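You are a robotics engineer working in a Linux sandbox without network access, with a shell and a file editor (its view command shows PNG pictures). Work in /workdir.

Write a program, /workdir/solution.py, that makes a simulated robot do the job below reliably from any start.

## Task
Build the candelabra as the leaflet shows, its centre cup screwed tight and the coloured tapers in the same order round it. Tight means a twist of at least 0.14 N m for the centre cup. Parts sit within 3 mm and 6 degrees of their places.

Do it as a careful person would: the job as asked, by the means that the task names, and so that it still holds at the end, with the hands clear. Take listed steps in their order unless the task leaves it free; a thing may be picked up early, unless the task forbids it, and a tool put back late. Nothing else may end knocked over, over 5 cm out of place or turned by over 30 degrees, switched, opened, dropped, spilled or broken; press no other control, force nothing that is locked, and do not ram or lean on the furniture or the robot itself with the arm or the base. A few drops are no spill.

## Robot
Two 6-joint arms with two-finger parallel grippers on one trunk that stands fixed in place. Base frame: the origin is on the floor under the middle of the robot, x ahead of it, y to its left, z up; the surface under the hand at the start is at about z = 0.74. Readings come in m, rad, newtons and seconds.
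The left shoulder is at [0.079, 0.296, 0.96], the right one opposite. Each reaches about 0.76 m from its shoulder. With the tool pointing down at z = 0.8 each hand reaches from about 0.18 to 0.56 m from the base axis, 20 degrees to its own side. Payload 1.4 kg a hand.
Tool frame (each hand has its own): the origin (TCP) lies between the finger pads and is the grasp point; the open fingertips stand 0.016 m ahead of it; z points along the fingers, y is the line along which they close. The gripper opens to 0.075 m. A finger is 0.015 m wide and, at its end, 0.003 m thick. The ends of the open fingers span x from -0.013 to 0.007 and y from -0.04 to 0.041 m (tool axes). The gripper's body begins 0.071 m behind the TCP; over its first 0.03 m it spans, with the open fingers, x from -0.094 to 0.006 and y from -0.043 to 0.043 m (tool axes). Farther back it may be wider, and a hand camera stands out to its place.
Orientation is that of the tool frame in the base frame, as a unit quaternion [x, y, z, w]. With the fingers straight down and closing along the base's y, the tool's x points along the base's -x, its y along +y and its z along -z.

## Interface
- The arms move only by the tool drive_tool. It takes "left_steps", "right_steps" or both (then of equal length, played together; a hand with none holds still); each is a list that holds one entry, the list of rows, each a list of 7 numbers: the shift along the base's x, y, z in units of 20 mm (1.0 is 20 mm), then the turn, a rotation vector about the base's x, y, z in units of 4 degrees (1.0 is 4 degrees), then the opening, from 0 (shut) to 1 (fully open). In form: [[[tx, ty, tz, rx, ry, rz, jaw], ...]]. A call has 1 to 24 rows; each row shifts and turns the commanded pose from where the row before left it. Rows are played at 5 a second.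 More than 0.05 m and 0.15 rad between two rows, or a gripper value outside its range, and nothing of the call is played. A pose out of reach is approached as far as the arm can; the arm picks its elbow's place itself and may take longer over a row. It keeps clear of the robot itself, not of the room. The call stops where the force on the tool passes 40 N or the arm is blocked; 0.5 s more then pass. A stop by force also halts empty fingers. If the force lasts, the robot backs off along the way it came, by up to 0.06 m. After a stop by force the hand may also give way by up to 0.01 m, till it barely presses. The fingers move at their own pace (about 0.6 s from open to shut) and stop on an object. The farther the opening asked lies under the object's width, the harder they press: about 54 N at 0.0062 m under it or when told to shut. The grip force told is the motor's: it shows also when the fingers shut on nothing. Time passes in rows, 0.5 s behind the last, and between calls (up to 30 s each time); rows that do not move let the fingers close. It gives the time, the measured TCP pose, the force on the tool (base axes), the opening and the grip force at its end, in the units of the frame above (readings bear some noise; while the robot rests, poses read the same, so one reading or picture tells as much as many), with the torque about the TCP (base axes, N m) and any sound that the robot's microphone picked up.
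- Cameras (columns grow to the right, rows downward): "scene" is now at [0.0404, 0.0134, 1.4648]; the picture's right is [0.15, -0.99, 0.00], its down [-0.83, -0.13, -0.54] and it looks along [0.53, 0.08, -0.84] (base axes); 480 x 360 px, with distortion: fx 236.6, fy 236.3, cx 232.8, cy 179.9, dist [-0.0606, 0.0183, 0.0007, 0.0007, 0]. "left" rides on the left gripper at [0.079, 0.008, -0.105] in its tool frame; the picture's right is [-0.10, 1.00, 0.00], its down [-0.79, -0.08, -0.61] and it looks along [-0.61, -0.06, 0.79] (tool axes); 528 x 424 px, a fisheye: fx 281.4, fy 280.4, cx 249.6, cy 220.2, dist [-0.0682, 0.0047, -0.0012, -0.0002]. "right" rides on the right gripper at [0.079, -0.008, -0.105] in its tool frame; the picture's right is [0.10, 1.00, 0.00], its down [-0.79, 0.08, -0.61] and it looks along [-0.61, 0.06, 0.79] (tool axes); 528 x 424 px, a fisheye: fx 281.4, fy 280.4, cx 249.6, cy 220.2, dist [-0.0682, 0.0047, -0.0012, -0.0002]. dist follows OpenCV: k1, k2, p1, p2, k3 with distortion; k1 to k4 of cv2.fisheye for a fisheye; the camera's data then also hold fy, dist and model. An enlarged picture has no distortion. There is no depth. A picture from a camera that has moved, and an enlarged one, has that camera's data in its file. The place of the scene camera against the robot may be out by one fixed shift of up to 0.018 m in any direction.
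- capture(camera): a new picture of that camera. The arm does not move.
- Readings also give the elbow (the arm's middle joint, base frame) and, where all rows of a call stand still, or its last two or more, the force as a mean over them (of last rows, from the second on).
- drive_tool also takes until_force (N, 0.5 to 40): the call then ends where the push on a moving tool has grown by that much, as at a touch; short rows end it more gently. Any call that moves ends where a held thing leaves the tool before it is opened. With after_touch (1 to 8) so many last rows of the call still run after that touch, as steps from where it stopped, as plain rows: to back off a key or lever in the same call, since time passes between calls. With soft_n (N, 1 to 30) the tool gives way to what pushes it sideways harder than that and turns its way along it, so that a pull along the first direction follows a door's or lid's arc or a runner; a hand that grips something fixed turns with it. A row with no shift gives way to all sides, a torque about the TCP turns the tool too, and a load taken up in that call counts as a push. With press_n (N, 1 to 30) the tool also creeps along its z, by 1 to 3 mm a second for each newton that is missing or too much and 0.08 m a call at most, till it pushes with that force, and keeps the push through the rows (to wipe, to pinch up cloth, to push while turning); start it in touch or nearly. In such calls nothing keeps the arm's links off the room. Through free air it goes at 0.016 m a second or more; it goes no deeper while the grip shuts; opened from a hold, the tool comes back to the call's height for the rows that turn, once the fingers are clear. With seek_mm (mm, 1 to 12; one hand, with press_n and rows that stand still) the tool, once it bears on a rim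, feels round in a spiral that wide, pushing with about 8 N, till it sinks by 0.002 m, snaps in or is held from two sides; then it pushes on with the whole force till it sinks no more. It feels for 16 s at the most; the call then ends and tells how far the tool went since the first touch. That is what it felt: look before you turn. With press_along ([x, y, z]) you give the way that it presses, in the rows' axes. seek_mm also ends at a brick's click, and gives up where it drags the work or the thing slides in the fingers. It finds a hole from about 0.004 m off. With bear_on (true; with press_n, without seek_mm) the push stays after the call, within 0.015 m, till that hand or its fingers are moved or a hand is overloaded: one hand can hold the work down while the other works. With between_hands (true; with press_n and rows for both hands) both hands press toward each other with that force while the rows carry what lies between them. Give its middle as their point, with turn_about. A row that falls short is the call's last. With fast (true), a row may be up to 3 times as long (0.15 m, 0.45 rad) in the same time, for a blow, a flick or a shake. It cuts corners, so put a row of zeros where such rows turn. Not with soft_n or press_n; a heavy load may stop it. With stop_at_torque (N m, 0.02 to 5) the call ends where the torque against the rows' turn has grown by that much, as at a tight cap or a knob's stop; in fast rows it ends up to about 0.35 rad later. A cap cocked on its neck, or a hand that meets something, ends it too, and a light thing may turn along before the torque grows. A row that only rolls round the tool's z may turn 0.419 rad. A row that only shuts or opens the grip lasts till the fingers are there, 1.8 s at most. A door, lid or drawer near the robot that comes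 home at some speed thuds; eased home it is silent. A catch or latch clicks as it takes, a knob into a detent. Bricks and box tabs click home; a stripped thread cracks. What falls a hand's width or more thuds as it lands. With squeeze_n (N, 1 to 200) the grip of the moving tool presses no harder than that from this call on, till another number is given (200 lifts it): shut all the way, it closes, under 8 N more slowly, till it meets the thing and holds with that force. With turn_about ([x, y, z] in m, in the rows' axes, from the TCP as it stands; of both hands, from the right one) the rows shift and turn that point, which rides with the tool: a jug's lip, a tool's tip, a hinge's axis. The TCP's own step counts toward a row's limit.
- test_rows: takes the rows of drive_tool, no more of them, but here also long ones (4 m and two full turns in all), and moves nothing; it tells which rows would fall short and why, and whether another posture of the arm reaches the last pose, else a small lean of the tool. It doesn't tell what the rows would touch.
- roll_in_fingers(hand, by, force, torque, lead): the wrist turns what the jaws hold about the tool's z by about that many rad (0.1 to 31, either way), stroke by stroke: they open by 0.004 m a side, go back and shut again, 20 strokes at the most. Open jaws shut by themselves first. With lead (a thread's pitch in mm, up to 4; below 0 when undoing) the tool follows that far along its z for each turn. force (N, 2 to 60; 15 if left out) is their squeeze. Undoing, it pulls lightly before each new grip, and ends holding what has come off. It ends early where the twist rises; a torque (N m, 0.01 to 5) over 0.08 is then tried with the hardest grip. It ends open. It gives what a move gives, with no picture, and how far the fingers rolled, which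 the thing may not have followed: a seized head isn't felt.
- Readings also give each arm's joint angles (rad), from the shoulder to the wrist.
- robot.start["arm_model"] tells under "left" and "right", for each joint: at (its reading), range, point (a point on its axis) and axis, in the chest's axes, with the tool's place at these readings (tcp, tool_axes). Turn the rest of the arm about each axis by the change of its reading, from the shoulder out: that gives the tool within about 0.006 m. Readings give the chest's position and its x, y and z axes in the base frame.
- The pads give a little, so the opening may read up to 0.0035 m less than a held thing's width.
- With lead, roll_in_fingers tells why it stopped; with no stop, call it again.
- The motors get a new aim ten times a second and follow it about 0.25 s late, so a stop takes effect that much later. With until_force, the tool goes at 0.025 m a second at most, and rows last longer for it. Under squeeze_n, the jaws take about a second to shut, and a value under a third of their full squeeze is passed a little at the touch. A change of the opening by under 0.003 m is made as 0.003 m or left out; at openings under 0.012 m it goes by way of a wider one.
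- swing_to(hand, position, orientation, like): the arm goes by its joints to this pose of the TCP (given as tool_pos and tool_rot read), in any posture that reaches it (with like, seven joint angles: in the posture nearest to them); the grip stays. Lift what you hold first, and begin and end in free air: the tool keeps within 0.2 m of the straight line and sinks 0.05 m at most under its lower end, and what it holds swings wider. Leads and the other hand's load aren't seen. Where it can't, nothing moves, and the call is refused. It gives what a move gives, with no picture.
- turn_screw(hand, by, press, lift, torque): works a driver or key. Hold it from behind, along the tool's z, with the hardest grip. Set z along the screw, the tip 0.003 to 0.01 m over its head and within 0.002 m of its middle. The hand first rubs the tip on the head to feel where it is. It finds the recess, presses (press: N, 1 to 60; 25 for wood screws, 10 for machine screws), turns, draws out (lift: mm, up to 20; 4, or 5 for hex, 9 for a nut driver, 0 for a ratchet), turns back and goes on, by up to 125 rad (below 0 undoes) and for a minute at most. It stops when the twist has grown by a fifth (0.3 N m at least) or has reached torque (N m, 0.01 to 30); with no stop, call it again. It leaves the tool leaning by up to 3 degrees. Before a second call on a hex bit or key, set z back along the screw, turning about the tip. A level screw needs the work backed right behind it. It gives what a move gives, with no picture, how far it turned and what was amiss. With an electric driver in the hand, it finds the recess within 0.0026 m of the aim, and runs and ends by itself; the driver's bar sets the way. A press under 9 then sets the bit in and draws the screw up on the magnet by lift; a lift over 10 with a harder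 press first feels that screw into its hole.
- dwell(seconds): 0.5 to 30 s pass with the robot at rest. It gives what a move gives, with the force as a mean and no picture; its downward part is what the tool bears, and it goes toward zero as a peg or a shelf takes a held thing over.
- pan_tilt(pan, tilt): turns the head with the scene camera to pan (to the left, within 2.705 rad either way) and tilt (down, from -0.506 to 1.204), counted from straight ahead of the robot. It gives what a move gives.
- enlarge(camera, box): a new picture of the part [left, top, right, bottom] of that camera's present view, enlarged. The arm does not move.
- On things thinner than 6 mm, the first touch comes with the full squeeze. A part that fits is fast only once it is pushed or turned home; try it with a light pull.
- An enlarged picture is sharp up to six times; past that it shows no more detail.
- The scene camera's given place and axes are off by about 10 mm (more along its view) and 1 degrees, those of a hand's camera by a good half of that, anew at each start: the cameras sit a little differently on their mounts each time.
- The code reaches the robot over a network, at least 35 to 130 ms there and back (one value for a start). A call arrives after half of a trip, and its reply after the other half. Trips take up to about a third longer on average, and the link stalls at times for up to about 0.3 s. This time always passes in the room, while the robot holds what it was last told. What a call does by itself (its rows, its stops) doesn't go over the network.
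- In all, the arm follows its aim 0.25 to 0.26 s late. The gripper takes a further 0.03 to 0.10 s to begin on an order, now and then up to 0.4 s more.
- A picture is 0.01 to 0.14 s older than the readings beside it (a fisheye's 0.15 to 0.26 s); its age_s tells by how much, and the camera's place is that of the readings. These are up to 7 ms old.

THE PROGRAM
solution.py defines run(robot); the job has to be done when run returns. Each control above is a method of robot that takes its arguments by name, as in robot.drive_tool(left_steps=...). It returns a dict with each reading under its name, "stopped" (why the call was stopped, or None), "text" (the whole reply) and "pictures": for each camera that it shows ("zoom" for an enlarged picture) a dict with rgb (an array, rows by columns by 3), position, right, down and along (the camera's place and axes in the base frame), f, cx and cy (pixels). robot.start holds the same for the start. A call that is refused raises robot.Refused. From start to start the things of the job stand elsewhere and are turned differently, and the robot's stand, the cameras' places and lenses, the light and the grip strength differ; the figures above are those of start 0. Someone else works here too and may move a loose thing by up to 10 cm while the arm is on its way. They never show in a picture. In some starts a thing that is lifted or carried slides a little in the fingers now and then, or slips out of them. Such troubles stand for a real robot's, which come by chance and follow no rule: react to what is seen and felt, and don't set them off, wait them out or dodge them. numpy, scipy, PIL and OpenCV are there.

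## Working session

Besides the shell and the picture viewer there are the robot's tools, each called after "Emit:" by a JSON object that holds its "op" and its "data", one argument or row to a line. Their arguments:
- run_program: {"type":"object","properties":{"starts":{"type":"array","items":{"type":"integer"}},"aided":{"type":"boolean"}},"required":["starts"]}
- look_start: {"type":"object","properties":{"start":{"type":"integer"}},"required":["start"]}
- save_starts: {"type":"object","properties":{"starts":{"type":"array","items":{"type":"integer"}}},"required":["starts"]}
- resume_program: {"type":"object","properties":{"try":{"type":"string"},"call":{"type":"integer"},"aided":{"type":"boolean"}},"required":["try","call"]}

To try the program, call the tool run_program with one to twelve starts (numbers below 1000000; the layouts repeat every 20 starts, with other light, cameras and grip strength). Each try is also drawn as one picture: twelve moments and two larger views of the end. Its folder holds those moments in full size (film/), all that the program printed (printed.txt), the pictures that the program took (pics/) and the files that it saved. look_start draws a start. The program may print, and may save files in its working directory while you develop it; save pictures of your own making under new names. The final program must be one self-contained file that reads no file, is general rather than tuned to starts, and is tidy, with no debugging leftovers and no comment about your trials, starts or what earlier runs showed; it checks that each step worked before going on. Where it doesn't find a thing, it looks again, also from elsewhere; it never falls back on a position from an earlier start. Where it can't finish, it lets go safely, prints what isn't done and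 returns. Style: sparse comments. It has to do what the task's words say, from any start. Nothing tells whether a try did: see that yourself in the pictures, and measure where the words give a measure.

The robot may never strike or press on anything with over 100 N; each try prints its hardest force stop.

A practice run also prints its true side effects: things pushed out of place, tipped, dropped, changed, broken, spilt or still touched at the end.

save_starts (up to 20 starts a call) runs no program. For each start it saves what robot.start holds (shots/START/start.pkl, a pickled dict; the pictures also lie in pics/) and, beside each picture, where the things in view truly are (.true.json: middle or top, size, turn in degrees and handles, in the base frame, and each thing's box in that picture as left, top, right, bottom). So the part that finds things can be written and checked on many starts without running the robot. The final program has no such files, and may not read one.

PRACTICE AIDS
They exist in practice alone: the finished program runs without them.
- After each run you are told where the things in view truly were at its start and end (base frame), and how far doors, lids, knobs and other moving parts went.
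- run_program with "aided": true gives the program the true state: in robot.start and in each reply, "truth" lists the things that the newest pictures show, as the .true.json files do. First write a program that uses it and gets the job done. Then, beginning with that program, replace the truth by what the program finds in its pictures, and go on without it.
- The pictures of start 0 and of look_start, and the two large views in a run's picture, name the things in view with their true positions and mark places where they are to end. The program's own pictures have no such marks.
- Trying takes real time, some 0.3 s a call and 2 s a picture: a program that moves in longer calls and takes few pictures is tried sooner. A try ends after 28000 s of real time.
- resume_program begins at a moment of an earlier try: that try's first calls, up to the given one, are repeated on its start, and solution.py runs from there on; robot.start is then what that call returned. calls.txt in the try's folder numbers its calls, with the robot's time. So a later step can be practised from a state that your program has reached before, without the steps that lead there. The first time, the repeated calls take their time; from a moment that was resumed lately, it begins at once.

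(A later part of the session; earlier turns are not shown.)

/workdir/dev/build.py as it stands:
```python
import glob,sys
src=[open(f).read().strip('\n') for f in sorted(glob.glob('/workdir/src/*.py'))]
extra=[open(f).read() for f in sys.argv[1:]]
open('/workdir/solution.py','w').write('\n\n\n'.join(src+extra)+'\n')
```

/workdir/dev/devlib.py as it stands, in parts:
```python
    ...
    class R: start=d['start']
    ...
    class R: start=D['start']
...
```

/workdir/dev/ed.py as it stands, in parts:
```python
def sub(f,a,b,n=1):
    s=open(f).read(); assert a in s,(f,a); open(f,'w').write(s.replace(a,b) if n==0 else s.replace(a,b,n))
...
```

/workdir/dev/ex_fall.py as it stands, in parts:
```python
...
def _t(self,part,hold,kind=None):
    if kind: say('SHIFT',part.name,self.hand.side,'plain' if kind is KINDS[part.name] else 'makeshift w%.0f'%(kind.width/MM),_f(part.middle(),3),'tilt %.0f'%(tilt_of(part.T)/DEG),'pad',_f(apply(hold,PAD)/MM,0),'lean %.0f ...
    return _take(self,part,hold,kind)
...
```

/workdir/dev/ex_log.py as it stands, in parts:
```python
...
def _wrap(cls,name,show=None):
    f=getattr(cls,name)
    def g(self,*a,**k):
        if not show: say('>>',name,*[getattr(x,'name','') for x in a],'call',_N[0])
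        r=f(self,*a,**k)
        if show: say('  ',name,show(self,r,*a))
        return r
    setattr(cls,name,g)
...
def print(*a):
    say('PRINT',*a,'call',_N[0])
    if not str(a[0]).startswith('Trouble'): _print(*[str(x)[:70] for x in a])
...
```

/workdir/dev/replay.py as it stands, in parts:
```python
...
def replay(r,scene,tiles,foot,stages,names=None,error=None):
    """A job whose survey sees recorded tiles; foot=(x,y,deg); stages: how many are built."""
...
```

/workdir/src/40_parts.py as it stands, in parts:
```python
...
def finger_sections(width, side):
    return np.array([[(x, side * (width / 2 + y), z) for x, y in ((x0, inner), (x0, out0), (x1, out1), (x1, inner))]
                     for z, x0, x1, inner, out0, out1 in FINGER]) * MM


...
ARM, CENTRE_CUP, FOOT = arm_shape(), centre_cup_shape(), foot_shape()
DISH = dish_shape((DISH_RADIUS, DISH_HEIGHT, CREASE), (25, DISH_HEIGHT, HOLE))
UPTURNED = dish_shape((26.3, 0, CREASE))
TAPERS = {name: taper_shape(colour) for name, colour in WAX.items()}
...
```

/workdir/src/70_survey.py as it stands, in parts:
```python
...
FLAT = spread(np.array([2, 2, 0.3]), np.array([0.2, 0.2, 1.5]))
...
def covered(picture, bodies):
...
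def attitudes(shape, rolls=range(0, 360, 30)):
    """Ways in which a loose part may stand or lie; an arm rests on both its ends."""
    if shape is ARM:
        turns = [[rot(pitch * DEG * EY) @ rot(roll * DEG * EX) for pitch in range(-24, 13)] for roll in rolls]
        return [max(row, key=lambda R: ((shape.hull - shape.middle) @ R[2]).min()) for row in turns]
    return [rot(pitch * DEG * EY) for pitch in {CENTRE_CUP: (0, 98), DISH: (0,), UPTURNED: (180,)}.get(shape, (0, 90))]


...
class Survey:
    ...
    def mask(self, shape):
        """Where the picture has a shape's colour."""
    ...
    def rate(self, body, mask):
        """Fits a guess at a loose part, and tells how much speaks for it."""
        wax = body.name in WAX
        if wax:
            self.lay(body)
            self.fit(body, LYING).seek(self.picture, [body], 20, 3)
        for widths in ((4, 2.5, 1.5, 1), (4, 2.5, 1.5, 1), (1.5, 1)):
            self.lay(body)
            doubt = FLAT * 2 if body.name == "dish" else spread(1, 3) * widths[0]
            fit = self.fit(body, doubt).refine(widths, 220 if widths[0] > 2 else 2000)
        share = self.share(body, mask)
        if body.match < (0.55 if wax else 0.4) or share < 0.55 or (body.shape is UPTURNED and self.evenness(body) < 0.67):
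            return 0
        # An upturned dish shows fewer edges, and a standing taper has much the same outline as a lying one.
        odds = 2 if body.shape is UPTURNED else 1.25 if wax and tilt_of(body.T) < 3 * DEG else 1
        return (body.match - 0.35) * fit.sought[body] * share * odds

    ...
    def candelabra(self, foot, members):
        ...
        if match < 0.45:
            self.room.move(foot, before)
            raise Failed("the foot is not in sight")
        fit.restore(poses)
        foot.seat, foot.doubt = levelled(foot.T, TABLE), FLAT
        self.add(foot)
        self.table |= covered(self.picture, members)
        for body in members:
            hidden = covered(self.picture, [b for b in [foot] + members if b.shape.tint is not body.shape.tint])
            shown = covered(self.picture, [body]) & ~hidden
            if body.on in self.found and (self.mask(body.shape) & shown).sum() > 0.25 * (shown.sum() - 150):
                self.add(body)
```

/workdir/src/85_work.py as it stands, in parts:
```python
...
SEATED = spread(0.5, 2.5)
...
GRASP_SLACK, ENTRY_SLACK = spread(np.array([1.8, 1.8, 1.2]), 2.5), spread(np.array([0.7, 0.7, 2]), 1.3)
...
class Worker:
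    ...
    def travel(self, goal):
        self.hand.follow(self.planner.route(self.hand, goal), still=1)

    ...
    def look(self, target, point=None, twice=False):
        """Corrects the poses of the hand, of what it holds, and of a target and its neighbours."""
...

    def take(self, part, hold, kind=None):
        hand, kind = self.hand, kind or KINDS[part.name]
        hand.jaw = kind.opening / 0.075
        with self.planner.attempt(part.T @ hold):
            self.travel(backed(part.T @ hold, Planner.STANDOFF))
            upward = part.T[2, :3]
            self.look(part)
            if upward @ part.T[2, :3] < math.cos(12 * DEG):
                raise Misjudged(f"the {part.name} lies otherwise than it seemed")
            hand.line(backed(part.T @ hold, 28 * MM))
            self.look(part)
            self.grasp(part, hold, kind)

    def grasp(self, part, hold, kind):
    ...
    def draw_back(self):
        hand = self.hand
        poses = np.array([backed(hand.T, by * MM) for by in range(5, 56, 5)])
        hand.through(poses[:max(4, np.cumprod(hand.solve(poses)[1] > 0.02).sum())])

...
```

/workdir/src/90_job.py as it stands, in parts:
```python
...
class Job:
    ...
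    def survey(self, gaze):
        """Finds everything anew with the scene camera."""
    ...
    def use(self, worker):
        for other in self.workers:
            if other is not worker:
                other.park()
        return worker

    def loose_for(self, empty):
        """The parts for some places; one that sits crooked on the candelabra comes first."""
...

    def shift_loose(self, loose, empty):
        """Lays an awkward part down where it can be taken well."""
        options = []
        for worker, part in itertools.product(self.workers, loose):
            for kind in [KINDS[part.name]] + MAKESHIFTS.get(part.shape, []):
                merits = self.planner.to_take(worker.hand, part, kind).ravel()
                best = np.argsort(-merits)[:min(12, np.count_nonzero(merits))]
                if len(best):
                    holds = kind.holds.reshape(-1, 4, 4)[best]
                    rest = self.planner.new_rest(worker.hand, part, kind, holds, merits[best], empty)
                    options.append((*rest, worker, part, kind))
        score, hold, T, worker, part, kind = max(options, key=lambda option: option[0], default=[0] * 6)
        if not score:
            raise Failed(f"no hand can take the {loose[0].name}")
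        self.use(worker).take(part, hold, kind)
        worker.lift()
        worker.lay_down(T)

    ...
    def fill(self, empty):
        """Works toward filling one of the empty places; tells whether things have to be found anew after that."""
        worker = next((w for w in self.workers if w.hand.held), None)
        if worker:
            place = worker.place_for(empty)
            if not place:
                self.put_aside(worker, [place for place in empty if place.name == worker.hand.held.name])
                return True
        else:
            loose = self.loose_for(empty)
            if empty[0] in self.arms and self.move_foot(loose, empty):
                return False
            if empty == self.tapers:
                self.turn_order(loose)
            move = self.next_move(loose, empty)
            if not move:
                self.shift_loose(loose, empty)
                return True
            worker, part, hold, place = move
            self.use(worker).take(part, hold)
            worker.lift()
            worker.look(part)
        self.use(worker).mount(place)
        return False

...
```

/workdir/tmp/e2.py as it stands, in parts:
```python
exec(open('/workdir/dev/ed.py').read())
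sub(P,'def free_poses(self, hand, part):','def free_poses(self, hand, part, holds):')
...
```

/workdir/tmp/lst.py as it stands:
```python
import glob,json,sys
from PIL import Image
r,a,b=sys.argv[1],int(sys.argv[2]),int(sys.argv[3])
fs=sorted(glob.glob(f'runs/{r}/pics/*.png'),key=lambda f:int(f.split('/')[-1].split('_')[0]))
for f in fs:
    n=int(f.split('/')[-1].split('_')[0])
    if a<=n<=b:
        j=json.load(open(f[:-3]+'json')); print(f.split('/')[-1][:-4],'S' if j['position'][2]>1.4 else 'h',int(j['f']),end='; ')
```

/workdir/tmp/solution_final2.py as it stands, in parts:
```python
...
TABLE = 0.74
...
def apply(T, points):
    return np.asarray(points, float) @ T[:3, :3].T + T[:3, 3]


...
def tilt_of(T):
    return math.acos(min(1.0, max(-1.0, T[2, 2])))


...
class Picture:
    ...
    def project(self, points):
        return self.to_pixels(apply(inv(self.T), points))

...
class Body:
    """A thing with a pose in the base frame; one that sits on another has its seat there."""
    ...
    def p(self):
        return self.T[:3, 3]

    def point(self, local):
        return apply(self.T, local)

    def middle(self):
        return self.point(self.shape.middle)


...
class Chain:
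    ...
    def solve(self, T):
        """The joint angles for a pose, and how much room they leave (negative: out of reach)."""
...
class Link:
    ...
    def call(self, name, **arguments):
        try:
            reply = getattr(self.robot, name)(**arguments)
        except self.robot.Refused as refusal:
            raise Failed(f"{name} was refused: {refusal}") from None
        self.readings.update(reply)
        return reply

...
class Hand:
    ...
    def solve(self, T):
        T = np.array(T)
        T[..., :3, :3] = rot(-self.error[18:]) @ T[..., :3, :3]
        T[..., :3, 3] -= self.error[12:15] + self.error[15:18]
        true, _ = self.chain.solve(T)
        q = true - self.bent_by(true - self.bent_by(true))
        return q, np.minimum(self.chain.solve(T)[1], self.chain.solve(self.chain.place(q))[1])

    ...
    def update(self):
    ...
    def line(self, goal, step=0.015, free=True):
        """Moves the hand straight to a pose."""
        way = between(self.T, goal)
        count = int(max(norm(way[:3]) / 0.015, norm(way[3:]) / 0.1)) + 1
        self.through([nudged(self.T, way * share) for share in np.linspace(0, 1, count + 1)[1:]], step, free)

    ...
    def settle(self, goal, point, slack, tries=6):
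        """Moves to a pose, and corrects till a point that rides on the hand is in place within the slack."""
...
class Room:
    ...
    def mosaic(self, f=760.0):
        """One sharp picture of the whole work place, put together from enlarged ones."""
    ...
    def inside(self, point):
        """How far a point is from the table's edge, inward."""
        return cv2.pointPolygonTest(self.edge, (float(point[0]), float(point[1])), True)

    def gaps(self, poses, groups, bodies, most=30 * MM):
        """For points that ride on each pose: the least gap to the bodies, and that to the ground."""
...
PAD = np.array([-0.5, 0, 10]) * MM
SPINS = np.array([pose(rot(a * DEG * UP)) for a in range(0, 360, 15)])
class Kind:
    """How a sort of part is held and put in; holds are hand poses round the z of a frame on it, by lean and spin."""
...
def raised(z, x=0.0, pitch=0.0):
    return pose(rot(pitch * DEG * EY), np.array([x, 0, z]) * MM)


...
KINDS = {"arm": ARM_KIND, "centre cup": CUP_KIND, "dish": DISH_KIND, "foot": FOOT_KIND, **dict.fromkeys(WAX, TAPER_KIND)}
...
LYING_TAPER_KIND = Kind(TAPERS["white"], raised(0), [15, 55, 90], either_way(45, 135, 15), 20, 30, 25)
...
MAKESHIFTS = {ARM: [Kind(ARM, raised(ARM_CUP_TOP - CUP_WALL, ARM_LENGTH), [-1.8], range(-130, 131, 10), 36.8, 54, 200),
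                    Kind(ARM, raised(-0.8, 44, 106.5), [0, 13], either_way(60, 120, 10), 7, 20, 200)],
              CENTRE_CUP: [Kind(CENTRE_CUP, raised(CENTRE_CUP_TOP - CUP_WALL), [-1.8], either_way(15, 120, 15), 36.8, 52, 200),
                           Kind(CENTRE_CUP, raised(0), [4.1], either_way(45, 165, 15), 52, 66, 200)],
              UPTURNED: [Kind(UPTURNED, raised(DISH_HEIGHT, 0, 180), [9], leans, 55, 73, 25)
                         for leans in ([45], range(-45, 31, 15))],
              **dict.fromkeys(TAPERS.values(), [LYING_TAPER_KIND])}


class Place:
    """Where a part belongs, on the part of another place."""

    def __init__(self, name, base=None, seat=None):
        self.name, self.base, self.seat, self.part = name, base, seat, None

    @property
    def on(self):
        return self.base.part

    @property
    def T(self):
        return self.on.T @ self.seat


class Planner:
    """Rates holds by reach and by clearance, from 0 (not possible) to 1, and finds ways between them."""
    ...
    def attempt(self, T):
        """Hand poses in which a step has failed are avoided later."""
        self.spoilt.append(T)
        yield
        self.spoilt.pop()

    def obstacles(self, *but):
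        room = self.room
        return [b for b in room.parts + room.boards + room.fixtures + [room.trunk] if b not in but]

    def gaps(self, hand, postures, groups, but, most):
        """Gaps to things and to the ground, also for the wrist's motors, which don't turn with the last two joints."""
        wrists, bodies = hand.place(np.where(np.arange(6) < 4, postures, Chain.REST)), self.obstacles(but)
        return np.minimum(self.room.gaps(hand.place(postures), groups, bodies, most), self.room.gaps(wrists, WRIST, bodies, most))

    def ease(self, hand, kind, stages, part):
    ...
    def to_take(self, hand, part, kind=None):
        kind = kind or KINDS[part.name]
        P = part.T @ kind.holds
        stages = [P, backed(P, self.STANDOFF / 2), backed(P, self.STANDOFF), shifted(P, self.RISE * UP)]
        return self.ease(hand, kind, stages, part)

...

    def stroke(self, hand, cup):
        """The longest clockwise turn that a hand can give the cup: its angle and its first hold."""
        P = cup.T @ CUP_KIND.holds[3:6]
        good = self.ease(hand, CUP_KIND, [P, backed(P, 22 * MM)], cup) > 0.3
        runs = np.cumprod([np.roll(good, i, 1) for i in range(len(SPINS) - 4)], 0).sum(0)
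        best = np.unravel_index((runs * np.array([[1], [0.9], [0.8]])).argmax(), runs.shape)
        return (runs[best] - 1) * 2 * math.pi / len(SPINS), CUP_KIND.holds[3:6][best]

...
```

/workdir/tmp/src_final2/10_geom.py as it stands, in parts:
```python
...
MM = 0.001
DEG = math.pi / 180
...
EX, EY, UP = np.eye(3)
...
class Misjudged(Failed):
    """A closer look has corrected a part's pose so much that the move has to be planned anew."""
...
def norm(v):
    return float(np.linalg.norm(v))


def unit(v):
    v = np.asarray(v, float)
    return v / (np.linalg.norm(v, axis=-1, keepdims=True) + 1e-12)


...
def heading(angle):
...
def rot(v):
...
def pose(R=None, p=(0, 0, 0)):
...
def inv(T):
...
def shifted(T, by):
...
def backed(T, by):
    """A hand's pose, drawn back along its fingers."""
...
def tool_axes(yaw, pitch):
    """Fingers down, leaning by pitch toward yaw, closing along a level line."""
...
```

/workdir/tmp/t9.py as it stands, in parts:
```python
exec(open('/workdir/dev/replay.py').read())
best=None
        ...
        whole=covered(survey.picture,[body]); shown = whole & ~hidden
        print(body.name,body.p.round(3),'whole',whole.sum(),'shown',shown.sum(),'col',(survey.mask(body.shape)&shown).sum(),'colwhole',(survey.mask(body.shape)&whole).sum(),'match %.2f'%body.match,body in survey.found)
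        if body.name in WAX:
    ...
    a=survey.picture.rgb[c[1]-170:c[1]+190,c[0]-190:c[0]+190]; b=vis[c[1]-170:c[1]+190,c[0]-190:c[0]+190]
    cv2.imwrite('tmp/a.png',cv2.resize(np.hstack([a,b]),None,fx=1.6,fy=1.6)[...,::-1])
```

```bash
cd /workdir && cat dev/ed.py; grep -n "^FINGER" -A3 src/40_parts.py; grep -n "def tool_axes" -A5 src/10_geom.py; cat > tmp/e1.py <<'EOF'
exec(open('/workdir/dev/ed.py').read())
sub(S,'''            hidden = covered(self.picture, [b for b in [foot] + members if b.shape.tint is not body.shape.tint])
            shown = covered(self.picture, [body]) & ~hidden
            if body.on in self.found and (self.mask(body.shape) & shown).sum() > 0.25 * (shown.sum() - 150):
''','''            whole, coloured = covered(self.picture, [body]), self.mask(body.shape)
            alone = whole & ~covered(self.picture, [b for b in [foot] + members if b.shape.tint is not body.shape.tint])
            plain = body.match > 0.6 and coloured[whole].sum() > 0.4 * whole.sum()
            if body.on in self.found and (plain or coloured[alone].sum() > 0.25 * (alone.sum() - 150)):
''')
sub(P,'''              **dict.fromkeys(TAPERS.values(), [LYING_TAPER_KIND])}

''','''              **dict.fromkeys(TAPERS.values(), [LYING_TAPER_KIND])}


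def hook_kind():
    """Shut fingers in the middle of a dish, just over the ground; unlike a grip they can lean any way."""
    kind, tips = Kind(DISH, raised(0), [0], [0], 0, 0, 25), np.vstack([finger_sections(0, side)[0] for side in (-1, 1)])
    turns = [tool_axes(0, lean * DEG) @ rot(side * DEG * EX) for lean in range(-30, 46, 15) for side in range(-40, 41, 20)]
    rows = np.array([pose(R, (3.5 * MM - (tips @ R[2]).min()) * UP - R @ PAD * (1, 1, 0)) for R in turns])
    kind.holds = (SPINS @ rows[:, None]).reshape(-1, 4, 4)
    return kind


HOOK_KIND, HOOK_PLAY = hook_kind(), 14 * MM


def kinds_for(part):
    return [KINDS[part.name]] + MAKESHIFTS.get(part.shape, [])

''')
sub(P,'''    def stroke(self, hand, cup):
''','''    def best_take(self, part, shift=0 * UP):
        before, part.T = part.T, shifted(part.T, shift)
        score = max(self.to_take(hand, part, kind).max() for hand in self.hands for kind in kinds_for(part))
        part.T = before
        return score

    def drag_ways(self, dish):
        """Shifts that take a dish over free ground and leave it clear of other things."""
        points, bodies = dish.point(dish.shape.hull), self.obstacles(dish)
        for angle, length in itertools.product(range(0, 360, 20), (0.035, 0.06, 0.09)):
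            shift = length * heading(angle * DEG)
            way = [shifted(dish.T, share * shift) for share in np.linspace(0, 1, 8)]
            things, ground = self.room.gaps(way, [dish.shape.hull], bodies)
            clear = things.min() > min(things[0] - MM, 4 * MM) and things[-1] > 10 * MM and ground.min() > ground[0] - 2 * MM
            if clear and np.ptp(self.room.ground(points + shift, 5 * MM)) < MM and self.room.inside(dish.p + shift) > 0.055:
                yield shift

    def drags(self, dish):
        """Ways to drag a dish to where it is taken better: each with its score, hand, hold and shift."""
        P = pose(None, (*dish.middle()[:2], dish.point(dish.shape.hull)[:, 2].min())) @ HOOK_KIND.holds
        ways = [(self.best_take(dish, shift) * (1 - 2 * norm(shift)), shift) for shift in self.drag_ways(dish)]
        for hand in self.hands:
            entry = self.ease(hand, HOOK_KIND, [P, backed(P, self.STANDOFF / 2), backed(P, self.STANDOFF)], dish)
            best = np.argsort(-entry)[:min(40, np.count_nonzero(entry))]
            for onward, shift in ways if len(best) else []:
                stages = [shifted(P[best], share * (shift + HOOK_PLAY * unit(shift))) for share in (0.25, 0.5, 0.75, 1)]
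                scores = self.ease(hand, HOOK_KIND, stages + [backed(shifted(P[best], shift), 55 * MM)], dish)
                scores = onward * np.minimum(scores, entry[best])
                yield scores.max(), hand, inv(dish.T) @ P[best[scores.argmax()]], shift

    def stroke(self, hand, cup):
''')
sub(W,'''    def take(self, part, hold, kind=None):
        hand, kind = self.hand, kind or KINDS[part.name]
        hand.jaw = kind.opening / 0.075
        with self.planner.attempt(part.T @ hold):
            self.travel(backed(part.T @ hold, Planner.STANDOFF))
            upward = part.T[2, :3]
            self.look(part)
            if upward @ part.T[2, :3] < math.cos(12 * DEG):
                raise Misjudged(f"the {part.name} lies otherwise than it seemed")
            hand.line(backed(part.T @ hold, 28 * MM))
            self.look(part)
            self.grasp(part, hold, kind)
''','''    def approach(self, part, hold, kind):
        self.hand.jaw = kind.opening / 0.075
        self.travel(backed(part.T @ hold, Planner.STANDOFF))
        upward = part.T[2, :3]
        self.look(part)
        if upward @ part.T[2, :3] < math.cos(12 * DEG):
            raise Misjudged(f"the {part.name} lies otherwise than it seemed")
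        self.hand.line(backed(part.T @ hold, 28 * MM))
        self.look(part)

    def take(self, part, hold, kind=None):
        kind = kind or KINDS[part.name]
        with self.planner.attempt(part.T @ hold):
            self.approach(part, hold, kind)
            self.grasp(part, hold, kind)

    def drag(self, dish, hold, shift):
        """Draws a dish over the ground with the shut fingers, and leaves it to the next survey to find it."""
        with self.planner.attempt(dish.T @ hold):
            self.approach(dish, hold, HOOK_KIND)
            self.hand.settle(dish.T @ hold, PAD, GRASP_SLACK, 3)
            dish.T = shifted(dish.T, shift)
            for beyond in (HOOK_PLAY, 0):
                self.hand.line(shifted(dish.T @ hold, beyond * unit(shift)), 0.008)
        self.draw_back()
''')
sub(J,'''            for kind in [KINDS[part.name]] + MAKESHIFTS.get(part.shape, []):
''','''            for kind in kinds_for(part):
''')
sub(J,'''    def shift_loose(self, loose, empty):
''','''    def drag_out(self, loose):
        """Drags a dish away from where no hand can take it well; tells whether it did."""
        for dish in (b for b in loose if b.name == "dish" and not b.on and abs(b.T[2, 2]) > 0.85):
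            now = self.planner.best_take(dish)
            drags = self.planner.drags(dish) if now < 0.6 * self.EASY else []
            score, hand, hold, shift = max(drags, key=lambda drag: drag[0], default=[0] * 4)
            if score > 1.5 * now + 0.03:
                self.use(self.workers[self.planner.hands.index(hand)]).drag(dish, hold, shift)
                return True
        return False

    def shift_loose(self, loose, empty):
''')
sub(J,'''            if not move:
                self.shift_loose(loose, empty)
                return True
''','''            if not move:
                if not self.drag_out(loose):
                    self.shift_loose(loose, empty)
                return True
''')
EOF
python3 tmp/e1.py; cat dev/devlib.py | head -20; grep -n "def shifted" -A6 src/10_geom.py
cat > tmp/t8.py <<'EOF'
exec(open('/workdir/dev/replay.py').read())
import time
job=replay('030_start103',10,[544,545,546,547,548,549],(.362,.061,-42),3)
far=max(job.dishes[:5],key=lambda p:p.T[1,3]+p.T[0,3]); job.room.parts.remove(far.part); far.part=None
job.survey((0.1,.95))
empty=[p for p in job.dishes if not p.part]; loose=job.loose_for(empty); dish=loose[0]
for w in job.workers: w.hand.q=w.hand.solve(w.home)[0]; w.hand.body.T=w.home.copy()
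t=time.time(); print('now',job.planner.best_take(dish),dish.on); d=sorted(job.planner.drags(dish),key=lambda d:-d[0]); print(time.time()-t,len(d))
for s,h,hold,shift in d[:6]:
    T=dish.T@hold; print('%.2f'%s,h.side,shift.round(3),'z',T[:3,2].round(2),'x',T[:3,0].round(2),np.degrees(h.solve(T)[0]).round())
EOF
python3 tmp/t8.py
```

```text
def sub(f,a,b,n=1):
    s=open(f).read(); assert a in s,(f,a); open(f,'w').write(s.replace(a,b) if n==0 else s.replace(a,b,n))
def cut(f,a,b,new):
    s=open(f).read(); i=s.index(a); j=s.index(b,i) if b else len(s); open(f,'w').write(s[:i]+new+s[j:])
G,SH,F,PA,H,R,S,P,W,J=['/workdir/src/'+n+'.py' for n in '10_geom 20_shape 30_fit 40_parts 50_hand 60_room 70_survey 80_plan 85_work 90_job'.split()]
X='/workdir/dev/ex_log.py'
85:FINGER = np.array([(16, 4.6, -5.6, 0.2, 2.9, 0.8), (4, 6.8, -14.5, -0.2, 3.3, 3.4), (-10, 6.2, -26.5, 0.2, 6.8, 5.5),
86-                   (-25, 6.6, -37.9, 0.7, 10.8, 11), (-42, 6.4, -51.1, 1.2, 19, 19.5),
87-                   (-58, 7, -88, 3.4, 22.5, 24), (-71, 5.5, -92.3, 3.4, 23.4, 23)])
88-
128:def tool_axes(yaw, pitch):
129-    """Fingers down, leaning by pitch toward yaw, closing along a level line."""
130-    return rot(yaw * UP) @ rot(-pitch * EY) @ np.diag([-1.0, 1.0, -1.0])
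131-
132-
133-class Picture:
import glob, pickle, time, sys, os
os.environ['OPENBLAS_NUM_THREADS']='1'
for _f in sorted(glob.glob('/workdir/src/*.py')):
    exec(compile(open(_f).read(), _f, 'exec'))
sys.path.insert(0,'/workdir/tmp')
from mont import mont
np.set_printoptions(precision=4, suppress=True, linewidth=170)
def zooms(run):
    L=pickle.load(open(glob.glob(f'/workdir/runs/{run}*/log.pkl')[0],'rb')); out=[]; last={}
    for n,k,r,t in L:
        last={**last,**{a:b for a,b in r.items() if a!='pictures'}}
        if 'zoom' in r['pictures']: out.append((k['camera'],r['pictures']['zoom'],last))
    return L[0][2],out
def stated(d):
    c=Body('cam',None,Picture.stated_pose(d)); return Picture(d,c,np.eye(4))
def overlay(pic, bodies, hiding=(), scale=2, crop=True, pad=14):
    im=cv2.resize(pic.rgb[...,::-1],None,fx=scale,fy=scale,interpolation=cv2.INTER_CUBIC); allp=[]
    for b in bodies:
        if not in_sight(pic,b): continue
        e=Edges(pic,b,[o for o in list(bodies)+list(hiding) if in_sight(pic,o)],900)
96:def shifted(T, by):
97-    T = np.array(T)
98-    T[..., :3, 3] += by
99-    return T
100-
101-
102-def backed(T, by):
now 0.0822269142747545 None
2.8902955055236816 22
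0.60 right [-0.006 -0.034  0.   ] z [-0.2   0.64 -0.74] x [-0.97 -0.    0.26] [ 23.  46. 110.  18.  48.  30.]
0.56 right [ 0.018 -0.03   0.   ] z [-0.03  0.67 -0.74] x [-0.93  0.25  0.26] [ 22.  40. 125.  -3.  51.  49.]
0.56 right [ 0.006 -0.034  0.   ] z [-0.03  0.67 -0.74] x [-0.93  0.25  0.26] [ 22.  40. 125.  -3.  51.  49.]
0.53 right [ 0.027 -0.022  0.   ] z [ 0.17  0.62 -0.77] x [-0.97  0.26 -0.  ] [ 26.  34. 135. -18.  61.  49.]
0.53 right [ 0.046 -0.039  0.   ] z [ 0.17  0.62 -0.77] x [-0.97  0.26 -0.  ] [ 26.  34. 135. -18.  61.  49.]
0.50 right [ 0.056 -0.021  0.   ] z [ 0.17  0.62 -0.77] x [-0.97  0.26 -0.  ] [ 26.  34. 135. -18.  61.  49.]
```

```bash
cd /workdir && cat > dev/ex_resume.py <<'EOF'
class _Done(BaseException): pass
def _resumed(robot, k, foot, missing):
    saved = pickle.load(open(f'/workdir/shots/{k}/start.pkl', 'rb'))
    class R:
        start = saved
        Refused = robot.Refused
        def __getattr__(s, n): return getattr(robot, n)
    job = Job(R())
    job.link.call('dwell', seconds=0.5)
    for w in job.workers: w.hand.update()
    job.foot.T = pose(rot(foot[2]*DEG*UP), (*foot[:2], TABLE))
    job.room.parts = [job.foot]
    for st in job.stages[:3]:
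        for p in st:
            if norm(p.T[:2, 3] - missing) > 0.04:
                p.part = Body(p.name, {'arm': ARM, 'centre cup': CENTRE_CUP, 'dish': DISH}[p.name], p.T, SEATED, p.on, p.seat.copy()); job.room.parts.append(p.part)
    job.tight = True
    return job
_wrap(Worker, 'drag')
_wrap(Job, 'drag_out', lambda s, r, *a: str(r))
_step = Job.step
def _st(self):
    if all(p.part for p in self.dishes): raise _Done
    return _step(self)
Job.step = _st
def run(robot):
    try: _resumed(robot, 103, (.362, .061, -42), np.array(MISSING)).run()
    except _Done: _print('dishes done')
    except Exception: say(traceback.format_exc()); _print(traceback.format_exc()[-600:])
EOF
cat > tmp/t11.py <<'EOF'
exec(open('/workdir/dev/replay.py').read())
job=replay('030_start103',10,[544,545,546,547,548,549],(.362,.061,-42),3)
far=max(job.dishes[:5],key=lambda p:p.T[1,3]+p.T[0,3]); print(far.T[:3,3])
EOF
python3 tmp/t11.py; cat runs/030_start118/printed.txt
```

```text
[0.456  0.1152 0.8533]
Trouble: the foot is not where it was expected.
Trouble: the right arm was stopped: stopped in row 11 (right hand): the held thing left the tool; the commanded pose is now the measured one.
Trouble: no hand can take the dish.
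Trouble: no hand can take the dish.
Trouble: no hand can take the dish.
Trouble: no hand can take the dish.
Trouble: no hand can take the dish.
Trouble: no hand can take the dish.
Trouble: no hand can take the dish.
Trouble: the teal can't be put in as it is held.
The candelabra is built.
```

```bash
cd /workdir && sed -i 's/np.array(MISSING)/np.array([0.456, 0.115])/' dev/ex_resume.py && python3 dev/build.py dev/ex_log.py dev/ex_resume.py && python3 -c "
import ast;ast.parse(open('solution.py').read())"
```

```text
(no output)
```

Emit:
{"op": "resume_program", "data": {
  "try": "030_start103",
  "call": 502
}}

```text
start 103: the program ran to its end; ended at 873 s after 86 calls; force stops 0; side effects: none; picture: runs/034_start103/film.png
truly, at the start (base frame, m): candelabra foot middle [0.516, 0.082, 0.794], turned -45.0 degrees; candelabra arm middle [0.341, 0.357, 0.78], turned 90.0 degrees; candelabra arm middle [0.393, 0.357, 0.78], turned 90.0 degrees; candelabra arm middle [0.445, 0.357, 0.78], turned 90.0 degrees; candelabra arm middle [0.497, 0.357, 0.78], turned 90.0 degrees; candelabra arm middle [0.603, 0.405, 0.765], turned -83.0 degrees; drip dish middle [0.341, -0.136, 0.754], turned -5.0 degrees; blue taper middle [0.558, -0.276, 0.807], turned -93.0 degrees; drip dish middle [0.338, -0.263, 0.754], turned -93.0 degrees; teal taper middle [0.502, -0.205, 0.807], turned -93.0 degrees; drip dish middle [0.333, -0.348, 0.754], turned -93.0 degrees; yellow taper middle [0.554, -0.344, 0.807], turned -93.0 degrees; drip dish middle [0.428, -0.183, 0.754], turned -93.0 degrees; orange taper middle [0.494, -0.34, 0.807], turned -93.0 degrees; drip dish middle [0.423, -0.268, 0.754], turned -93.0 degrees; pink taper middle [0.562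, -0.208, 0.807], turned -93.0 degrees
truly, at the end (base frame, m): candelabra foot middle [0.362, 0.061, 0.794], turned -42.0 degrees; candelabra arm middle [0.41, 0.114, 0.839], turned 48.0 degrees; candelabra arm middle [0.355, -0.01, 0.839], turned -96.0 degrees; candelabra arm middle [0.427, 0.033, 0.839], turned -24.0 degrees; candelabra arm middle [0.326, 0.123, 0.839], turned 120.0 degrees; candelabra arm middle [0.293, 0.046, 0.839], turned -168.0 degrees; drip dish middle [0.434, 0.142, 0.858], turned -32.0 degrees; blue taper middle [0.558, -0.276, 0.807], turned -93.0 degrees; drip dish middle [0.255, 0.037, 0.858], turned -126.0 degrees; teal taper middle [0.502, -0.205, 0.807], turned -93.0 degrees; drip dish middle [0.352, -0.047, 0.858], turned -143.0 degrees; yellow taper middle [0.554, -0.344, 0.807], turned -93.0 degrees; drip dish middle [0.361, 0.062, 0.887], turned -61.0 degrees; orange taper middle [0.494, -0.34, 0.807], turned -93.0 degrees; drip dish middle [0.307, 0.155, 0.858], turned 24.0 degrees; pink taper middle [0.562, -0.208, 0.807], turned -93.0 degrees
dishes done
```

```bash
cd /workdir && cp tmp/solution_final2.py solution.py; d=$(ls -d runs/*_start103* | tail -1); echo $d; grep -v "^   #" $d/log.txt | cut -c1-170 | head -70
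```

```text
runs/034_start103
   route 1 nodes
   route 1 nodes
SURVEY call 16 found 19 members 11 foot [0.376 0.073 0.740] -23  6s ['yellow', 'orange', 'pink', 'blue', 'teal']
   next_move left dish at [0.324 -0.044 0.740] tilt 0 lean 30 -> [0.447 0.155 0.852]
>> take dish  call 16
   route 2 nodes
LOOK #19 ok dish moved [-29.1 0.6 -19.5] [-2.1 -1.3 -0.2] di0.72/304 ar0.23/97 bo0.00/0 ar0.00/0 fo0.61/94 0.5s
>> ease_off call 20
PRINT Trouble: the left arm was stopped: out of reach. call 21
   route 2 nodes
SURVEY call 29 found 19 members 11 foot [0.377 0.073 0.740] -23  8s ['yellow', 'orange', 'pink', 'blue', 'teal']
   next_move none
>> drag dish   call 29
   route 1 nodes
LOOK #31 ok dish moved [13.5 -9.1 -7.3] [-1.8 -1.0 -2.4] di0.67/291 ar0.60/10 bo0.67/15 ar0.00/0 fo0.56/194 0.3s
LOOK #33 ok dish moved [2.5 -1.3 0.2] [0.2 0.4 0.2] di0.66/260 ar0.00/0 bo0.44/6 ar0.00/0 di0.00/0 0.2s
   drag_out True
   route 1 nodes
SURVEY call 47 found 19 members 11 foot [0.376 0.073 0.740] -23  4s ['yellow', 'orange', 'pink', 'blue', 'teal']
   next_move left dish at [0.314 -0.081 0.740] tilt 0 lean 0 -> [0.448 0.155 0.852]
>> take dish  call 47
   route 3 nodes
LOOK #50 ok dish moved [-1.4 4.1 1.0] [-1.6 -1.1 0.2] di0.73/298 bo0.73/55 ar0.31/4 ar0.00/0 di0.45/84 0.2s
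LOOK #52 ok dish moved [-0.9 -3.2 -0.1] [-0.0 0.4 0.5] di0.70/295 bo0.61/46 ar0.00/0 ar0.00/0 di0.00/0 0.2s
LOOK #57 ok dish moved [0.7 0.1 -0.5] [0.3 -0.2 0.1] held [0.7 0.1 -0.5] [0.3 -0.2 0.1] di0.59/282 bo0.73/37 ar0.00/0 di0.00/0 ar0.00/0 0.5s
>> mount dish call 57
   route 3 nodes
LOOK #59 ok arm moved [3.2 -5.7 0.8] [0.4 -2.7 0.3] held [0.1 -0.0 -0.1] [0.1 0.4 0.1] ar0.66/137 di0.61/283 bo0.80/39 ar0.77/52 ar0.63/24 1.1s
   above True [0.4 0.1 0.7] ar0.86/64
LOOK #64 ok arm moved [0.4 0.6 -0.5] [1.4 2.3 -1.0] held [-0.4 0.0 0.5] [-0.1 -0.5 0.2] ar0.72/218 di0.62/283 bo0.68/234 ar0.78/132 ar0.64/48 1.6s
   lower to 23.4: [-0.0 -0.5 17.9] [-3.1 -1.5 -1.1]
   above True [0.6 0.0 0.9] ar0.86/75
LOOK #69 ok arm moved [-1.4 -0.3 0.4] [-0.3 0.2 0.2] held [0.5 0.1 -0.6] [0.1 0.4 0.1] ar0.73/215 di0.59/283 bo0.70/251 ar0.57/36 ar0.77/133 1.4s
   lower to 23.4: [0.5 1.8 25.2] [0.3 -1.8 -0.4]
   above True [0.6 -0.1 0.9] ar0.86/68
LOOK #74 ok arm moved [-0.3 -0.1 0.1] [0.6 0.1 -0.3] held [-0.0 -0.0 0.0] [-0.0 0.0 0.1] ar0.77/189 di0.60/283 bo0.68/230 ar0.58/33 ar0.77/133 1.4s
   lower to 23.4: [-0.6 -0.6 24.7] [0.2 -2.3 -0.6]
   above True [0.3 -0.0 0.3] ar0.86/37
LOOK #77 ok arm moved [0.1 -0.9 -0.0] [-1.3 -0.4 0.1] held [0.3 0.1 -0.3] [0.2 0.4 0.0] ar0.64/194 di0.49/244 bo0.65/225 ar0.68/41 ar0.79/135 1.5s
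   lower to 12.4: [-0.4 0.7 12.8] [1.7 0.4 -0.2]
   above True [0.2 0.0 0.3] ar0.87/25
LOOK #80 ok arm moved [1.9 0.1 -0.2] [0.8 -0.3 -0.1] held [-0.1 0.0 0.2] [0.0 -0.2 0.1] ar0.61/202 di0.48/231 bo0.68/206 ar0.70/33 ar0.79/135 1.5s
   lower to -4.0: [-0.0 -0.4 1.0] [0.7 0.5 0.4]
   above True [-0.0 0.0 0.0] di0.74/90
LOOK #85 ok dish moved [0.1 0.5 0.2] [-0.1 -1.1 0.3] di0.64/300 ar0.58/238 bo0.67/248 ar0.66/71 ar0.76/148 1.3s
   mount RESULT dish ok [-0.6 -0.9 0.3 -0.7 0.2 -0.0]
```

```bash
cd /workdir && sed -n '/>> drag/,/drag_out/p' runs/034_start103/log.txt | cut -c1-150; cat > tmp/t12.py <<'EOF'
exec(open('/workdir/dev/replay.py').read())
job=replay('030_start103',10,[544,545,546,547,548,549],(.362,.061,-42),3)
far=max(job.dishes[:5],key=lambda p:p.T[1,3]+p.T[0,3]); job.room.parts.remove(far.part); far.part=None
job.survey((0.1,.95))
room,pl=job.room,job.planner
room.parts=[b for b in room.parts if not (b.name=='dish' and not b.on)]
for w in job.workers: w.hand.q=w.hand.solve(w.home)[0]; w.hand.body.T=w.home.copy()
rng=np.random.default_rng(int(sys.argv[1])); t0=time.time(); res=[]
while time.time()-t0<55:
    r=np.sqrt(rng.uniform(.1**2,.2**2)); a=rng.uniform(0,6.283); p=job.foot.p+r*heading(a)
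    if room.inside(p)<0.02: continue
    shape=[DISH,UPTURNED][int(sys.argv[1])%2]
    R=attitudes(shape)[0]; T=pose(R,p-R@shape.middle); pts=apply(T,shape.hull)
    g=room.ground(pts)
    if np.ptp(g)>MM: continue
    T=shifted(T,(g.max()-pts[:,2].min())*UP); d=Body('dish',shape,T,FLAT)
    if room.gaps(T,[shape.hull],pl.obstacles())[0][0]<0: continue
    room.parts.append(d); now=pl.best_take(d); s=None
    if now<0.21:
        dr=max(pl.drags(d),key=lambda x:x[0],default=[0]*4); s=dr[0]
        print('r %.3f a %.0f'%(r,a/DEG),p.round(3),'now %.2f drag %.2f'%(now,s),dr[3])
    res.append((now,s)); room.parts.remove(d)
print(len(res),'hard',sum(n<.21 for n,s in res),'none',sum(n<.04 for n,s in res),'left',sum(n<.04 and s<=1.5*n+.03 for n,s in res if s is not None))
EOF
(python3 tmp/t12.py 0 > tmp/o0.txt 2>&1 &  python3 tmp/t12.py 1 > tmp/o1.txt 2>&1; wait); cat tmp/o0.txt; echo; cat tmp/o1.txt; python3 tmp/lst.py 030_start118 1 2000 | tr ';' '\n' | grep -n scene; grep -c . runs/030_start118/calls.txt
```

```text
>> drag dish   call 29
   route 1 nodes
   #30 drive_tool t=801.5 r n=18 F=[0.8 -0.3 0.7] w=0.0  
LOOK #31 ok dish moved [13.5 -9.1 -7.3] [-1.8 -1.0 -2.4] di0.67/291 ar0.60/10 bo0.67/15 ar0.00/0 fo0.56/194 0.3s
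   #32 drive_tool t=803.3 r n=4 F=[1.8 0.6 -0.4] w=0.0  
LOOK #33 ok dish moved [2.5 -1.3 0.2] [0.2 0.4 0.2] di0.66/260 ar0.00/0 bo0.44/6 ar0.00/0 di0.00/0 0.2s
   #34 drive_tool t=805.0 r n=4 F=[-1.0 -0.7 1.7] w=0.0  
   #35 drive_tool t=806.2 r n=2 F=[-1.6 -1.3 2.8] w=0.0  
   #36 drive_tool t=807.2 r n=2 F=[-2.1 -0.9 4.0] w=0.0  
   #37 drive_tool t=808.2 r n=2 F=[-1.1 -0.6 3.2] w=0.0  
   #38 drive_tool t=810.4 r n=8 F=[1.2 1.2 1.1] w=0.0  
   #39 drive_tool t=811.6 r n=3 F=[-1.0 -0.1 2.9] w=0.0  
   #40 drive_tool t=813.2 r n=5 F=[-1.2 0.5 -0.5] w=0.0  
   drag_out True
r 0.106 a 6 [0.481 0.084 0.74 ] now 0.00 drag 0.13 [0.0104 0.0591 0.    ]
r 0.162 a 337 [0.524 0.009 0.74 ] now 0.09 drag 0.72 [-0.046  -0.0386  0.    ]
r 0.104 a 45 [0.45  0.146 0.74 ] now 0.00 drag 0.27 [0.0564 0.0205 0.    ]
r 0.119 a 260 [ 0.354 -0.044  0.74 ] now 0.05 drag 0.68 [ 0.0061 -0.0345  0.    ]
r 0.142 a 54 [0.459 0.188 0.74 ] now 0.00 drag 0.88 [0.06 0.   0.  ]
r 0.130 a 19 [0.499 0.115 0.74 ] now 0.06 drag 0.62 [0.0104 0.0591 0.    ]
r 0.113 a 209 [0.277 0.018 0.74 ] now 0.00 drag 0.23 [ 0.045  -0.0779  0.    ]
r 0.138 a 242 [ 0.311 -0.049  0.74 ] now 0.16 drag 0.78 [ 0.0061 -0.0345  0.    ]
r 0.126 a 339 [0.494 0.028 0.74 ] now 0.00 drag 0.23 [-0.0104 -0.0591  0.    ]
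r 0.152 a 344 [0.522 0.03  0.74 ] now 0.10 drag 0.52 [-0.046  -0.0386  0.    ]
r 0.116 a 262 [ 0.36  -0.042  0.74 ] now 0.03 drag 0.61 [-0.0061 -0.0345  0.    ]
r 0.120 a 350 [0.494 0.052 0.74 ] now 0.00 drag 0.15 [0.03  0.052 0.   ]
r 0.153 a 335 [0.514 0.009 0.74 ] now 0.10 drag 0.71 [-0.03  -0.052  0.   ]
35 hard 13 none 7 left 0

r 0.159 a 342 [0.527 0.024 0.74 ] now 0.01 drag 0.39 [-0.046  -0.0386  0.    ]
r 0.120 a 342 [0.489 0.035 0.74 ] now 0.00 drag 0.00 [0.035 0.    0.   ]
r 0.141 a 284 [ 0.409 -0.064  0.74 ] now 0.04 drag 0.83 [ 0.0268 -0.0225  0.    ]
r 0.118 a 145 [0.278 0.141 0.74 ] now 0.00 drag 0.00 [0.046  0.0386 0.    ]
r 0.127 a 94 [0.366 0.199 0.74 ] now 0.14 drag 0.59 [ 0.0329 -0.012   0.    ]
r 0.122 a 349 [0.495 0.05  0.74 ] now 0.00 drag 0.07 [0.03  0.052 0.   ]
r 0.168 a 330 [ 0.522 -0.011  0.74 ] now 0.18 drag 0.45 [-0.0104 -0.0591  0.    ]
r 0.125 a 29 [0.485 0.134 0.74 ] now 0.00 drag 0.65 [0.0104 0.0591 0.    ]
r 0.135 a 3 [0.51  0.079 0.74 ] now 0.08 drag 0.34 [0.0268 0.0225 0.    ]
r 0.174 a 331 [ 0.527 -0.012  0.74 ] now 0.18 drag 0.60 [-0.0689 -0.0579  0.    ]
29 hard 10 none 6 left 2
3: 009_scene S 206
238: 615_scene S 206
266: 644_scene S 206
385: 913_scene S 206
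919
```

View /workdir/runs/030_start118/film.png

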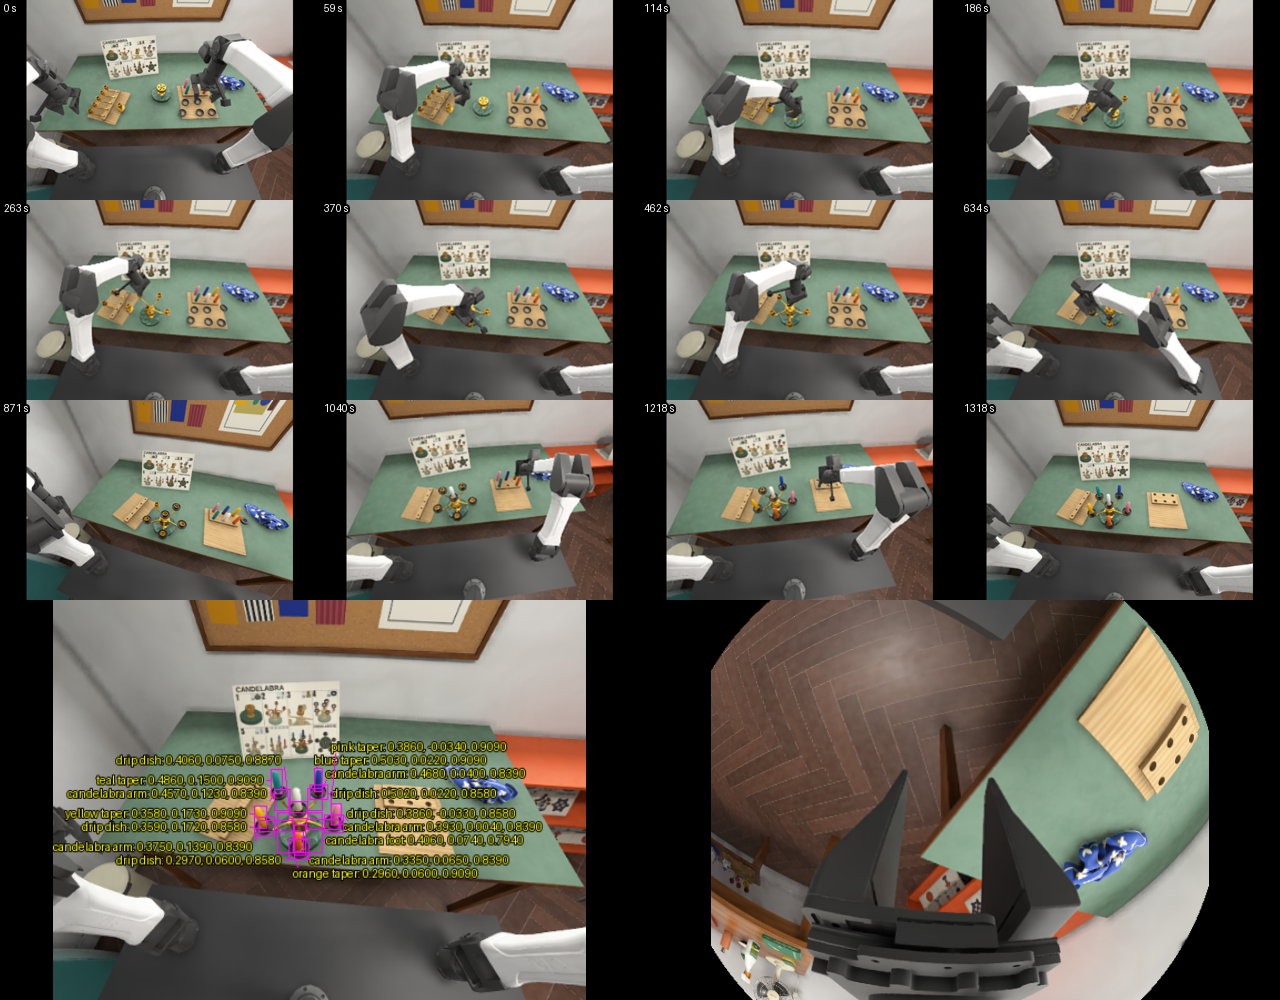

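```bash
cd /workdir && python3 tmp/lst.py 030_start118 575 680 | fold -w 220; cat > tmp/t13.py <<'EOF'
exec(open('/workdir/dev/replay.py').read())
scene=int(sys.argv[1]); tiles=[int(a) for a in sys.argv[2].split(',')]
job=replay('030_start118',scene,tiles,(.406,.074,-28),3)
job.survey((0.1,.95)); room,pl=job.room,job.planner
print([(p.name,p.T[:3,3].round(2).tolist()) for p in job.dishes if not p.part])
for w in job.workers: w.hand.q=w.hand.solve(w.home)[0]; w.hand.body.T=w.home.copy()
for d in room.parts:
    if d.name=='dish' and not d.on:
        print('loose',d.middle().round(3),'up' if d.shape is DISH else 'upturned','tilt %.0f'%(tilt_of(d.T)/DEG),'match %.2f'%d.match,'now',pl.best_take(d),[[pl.to_take(h,d,k).max().round(2) for k in kinds_for(d)] for h in pl.hands])
        dr=max(pl.drags(d),key=lambda x:x[0],default=[0]*4); print(dr[0],dr[3],len(list(pl.drag_ways(d))))
        pic=room.mosaic(); c=pic.project(d.middle()).astype(int); vis=pic.rgb.copy()
        cs,_=cv2.findContours(covered(pic,[d]).astype(np.uint8),cv2.RETR_EXTERNAL,cv2.CHAIN_APPROX_NONE); cv2.drawContours(vis,cs,-1,(255,0,255),1)
        sl=np.s_[max(0,c[1]-80):c[1]+80,max(0,c[0]-100):c[0]+100]
        cv2.imwrite('tmp/a.png',cv2.resize(np.hstack([pic.rgb[sl],vis[sl]]),None,fx=2.5,fy=2.5)[...,::-1])
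print([(f.name,f.p.round(2).tolist()) for f in room.fixtures])
EOF
```

```text
578_zoom h 571; 579_zoom S 1333; 583_zoom h 559; 584_zoom S 1329; 588_zoom h 564; 589_zoom S 1310; 591_zoom h 560; 592_zoom S 1329; 594_zoom h 556; 595_zoom S 1310; 599_zoom h 572; 600_zoom S 1310; 602_zoom S 688; 603_zo
om S 686; 604_zoom S 710; 605_zoom S 708; 606_zoom S 688; 607_zoom S 687; 608_zoom S 688; 609_zoom S 686; 610_zoom S 710; 611_zoom S 708; 612_zoom S 685; 613_zoom S 682; 615_scene S 206; 616_zoom S 698; 617_zoom S 685; 6
18_zoom S 662; 619_zoom S 710; 620_zoom S 692; 621_zoom S 669; 622_zoom S 672; 623_zoom S 672; 624_zoom S 668; 625_zoom S 699; 626_zoom S 692; 627_zoom S 663; 628_zoom S 710; 629_zoom S 700; 630_zoom S 669; 631_zoom S 67
2; 632_zoom S 672; 633_zoom S 669; 634_zoom S 699; 635_zoom S 692; 636_zoom S 669; 637_zoom S 710; 638_zoom S 700; 639_zoom S 676; 640_zoom S 672; 641_zoom S 672; 642_zoom S 675; 644_scene S 206; 645_zoom S 673; 646_zoom
 S 673; 647_zoom S 710; 648_zoom S 708; 649_zoom S 697; 650_zoom S 696; 651_zoom S 673; 652_zoom S 673; 653_zoom S 704; 654_zoom S 709; 655_zoom S 694; 656_zoom S 695; 658_zoom h 563; 660_zoom h 563; 670_zoom h 511; 677_
zoom S 678; 678_zoom S 678; 679_zoom S 704; 680_zoom S 702; 
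```

```bash
cd /workdir && (python3 tmp/t13.py 9 602,603,604,605,606,607 > tmp/o0.txt 2>&1; cp tmp/a.png tmp/a0.png) ; cat tmp/o0.txt;  python3 tmp/t13.py 644 651,652,653,654,655,656; python3 -c "
import cv2,numpy as np
cv2.imwrite('tmp/a.png',np.vstack([cv2.imread('tmp/a0.png'),cv2.imread('tmp/a.png')]))"
```

```text
[('dish', [0.49, 0.16, 0.85])]
loose [ 0.608 -0.453  0.746] upturned tilt 180 match 0.68 now 0.0 [[np.float64(0.0), np.float64(0.0), np.float64(0.0)], [np.float64(0.0), np.float64(0.0), np.float64(0.0)]]
0.5140687090241712 [-0.0846 -0.0308  0.    ] 8
[('leaflet', [0.8, -0.03, 0.74]), ('clutter', [0.68, -0.59, 0.74])]
[('dish', [0.49, 0.16, 0.85])]
loose [ 0.609 -0.454  0.746] upturned tilt 180 match 0.69 now 0.15083548480712902 [[np.float64(0.0), np.float64(0.0), np.float64(0.0)], [np.float64(0.0), np.float64(0.15), np.float64(0.0)]]
0.4978539684944787 [-0.0846 -0.0308  0.    ] 10
[('leaflet', [0.8, -0.03, 0.74]), ('clutter', [0.68, -0.59, 0.74])]
```

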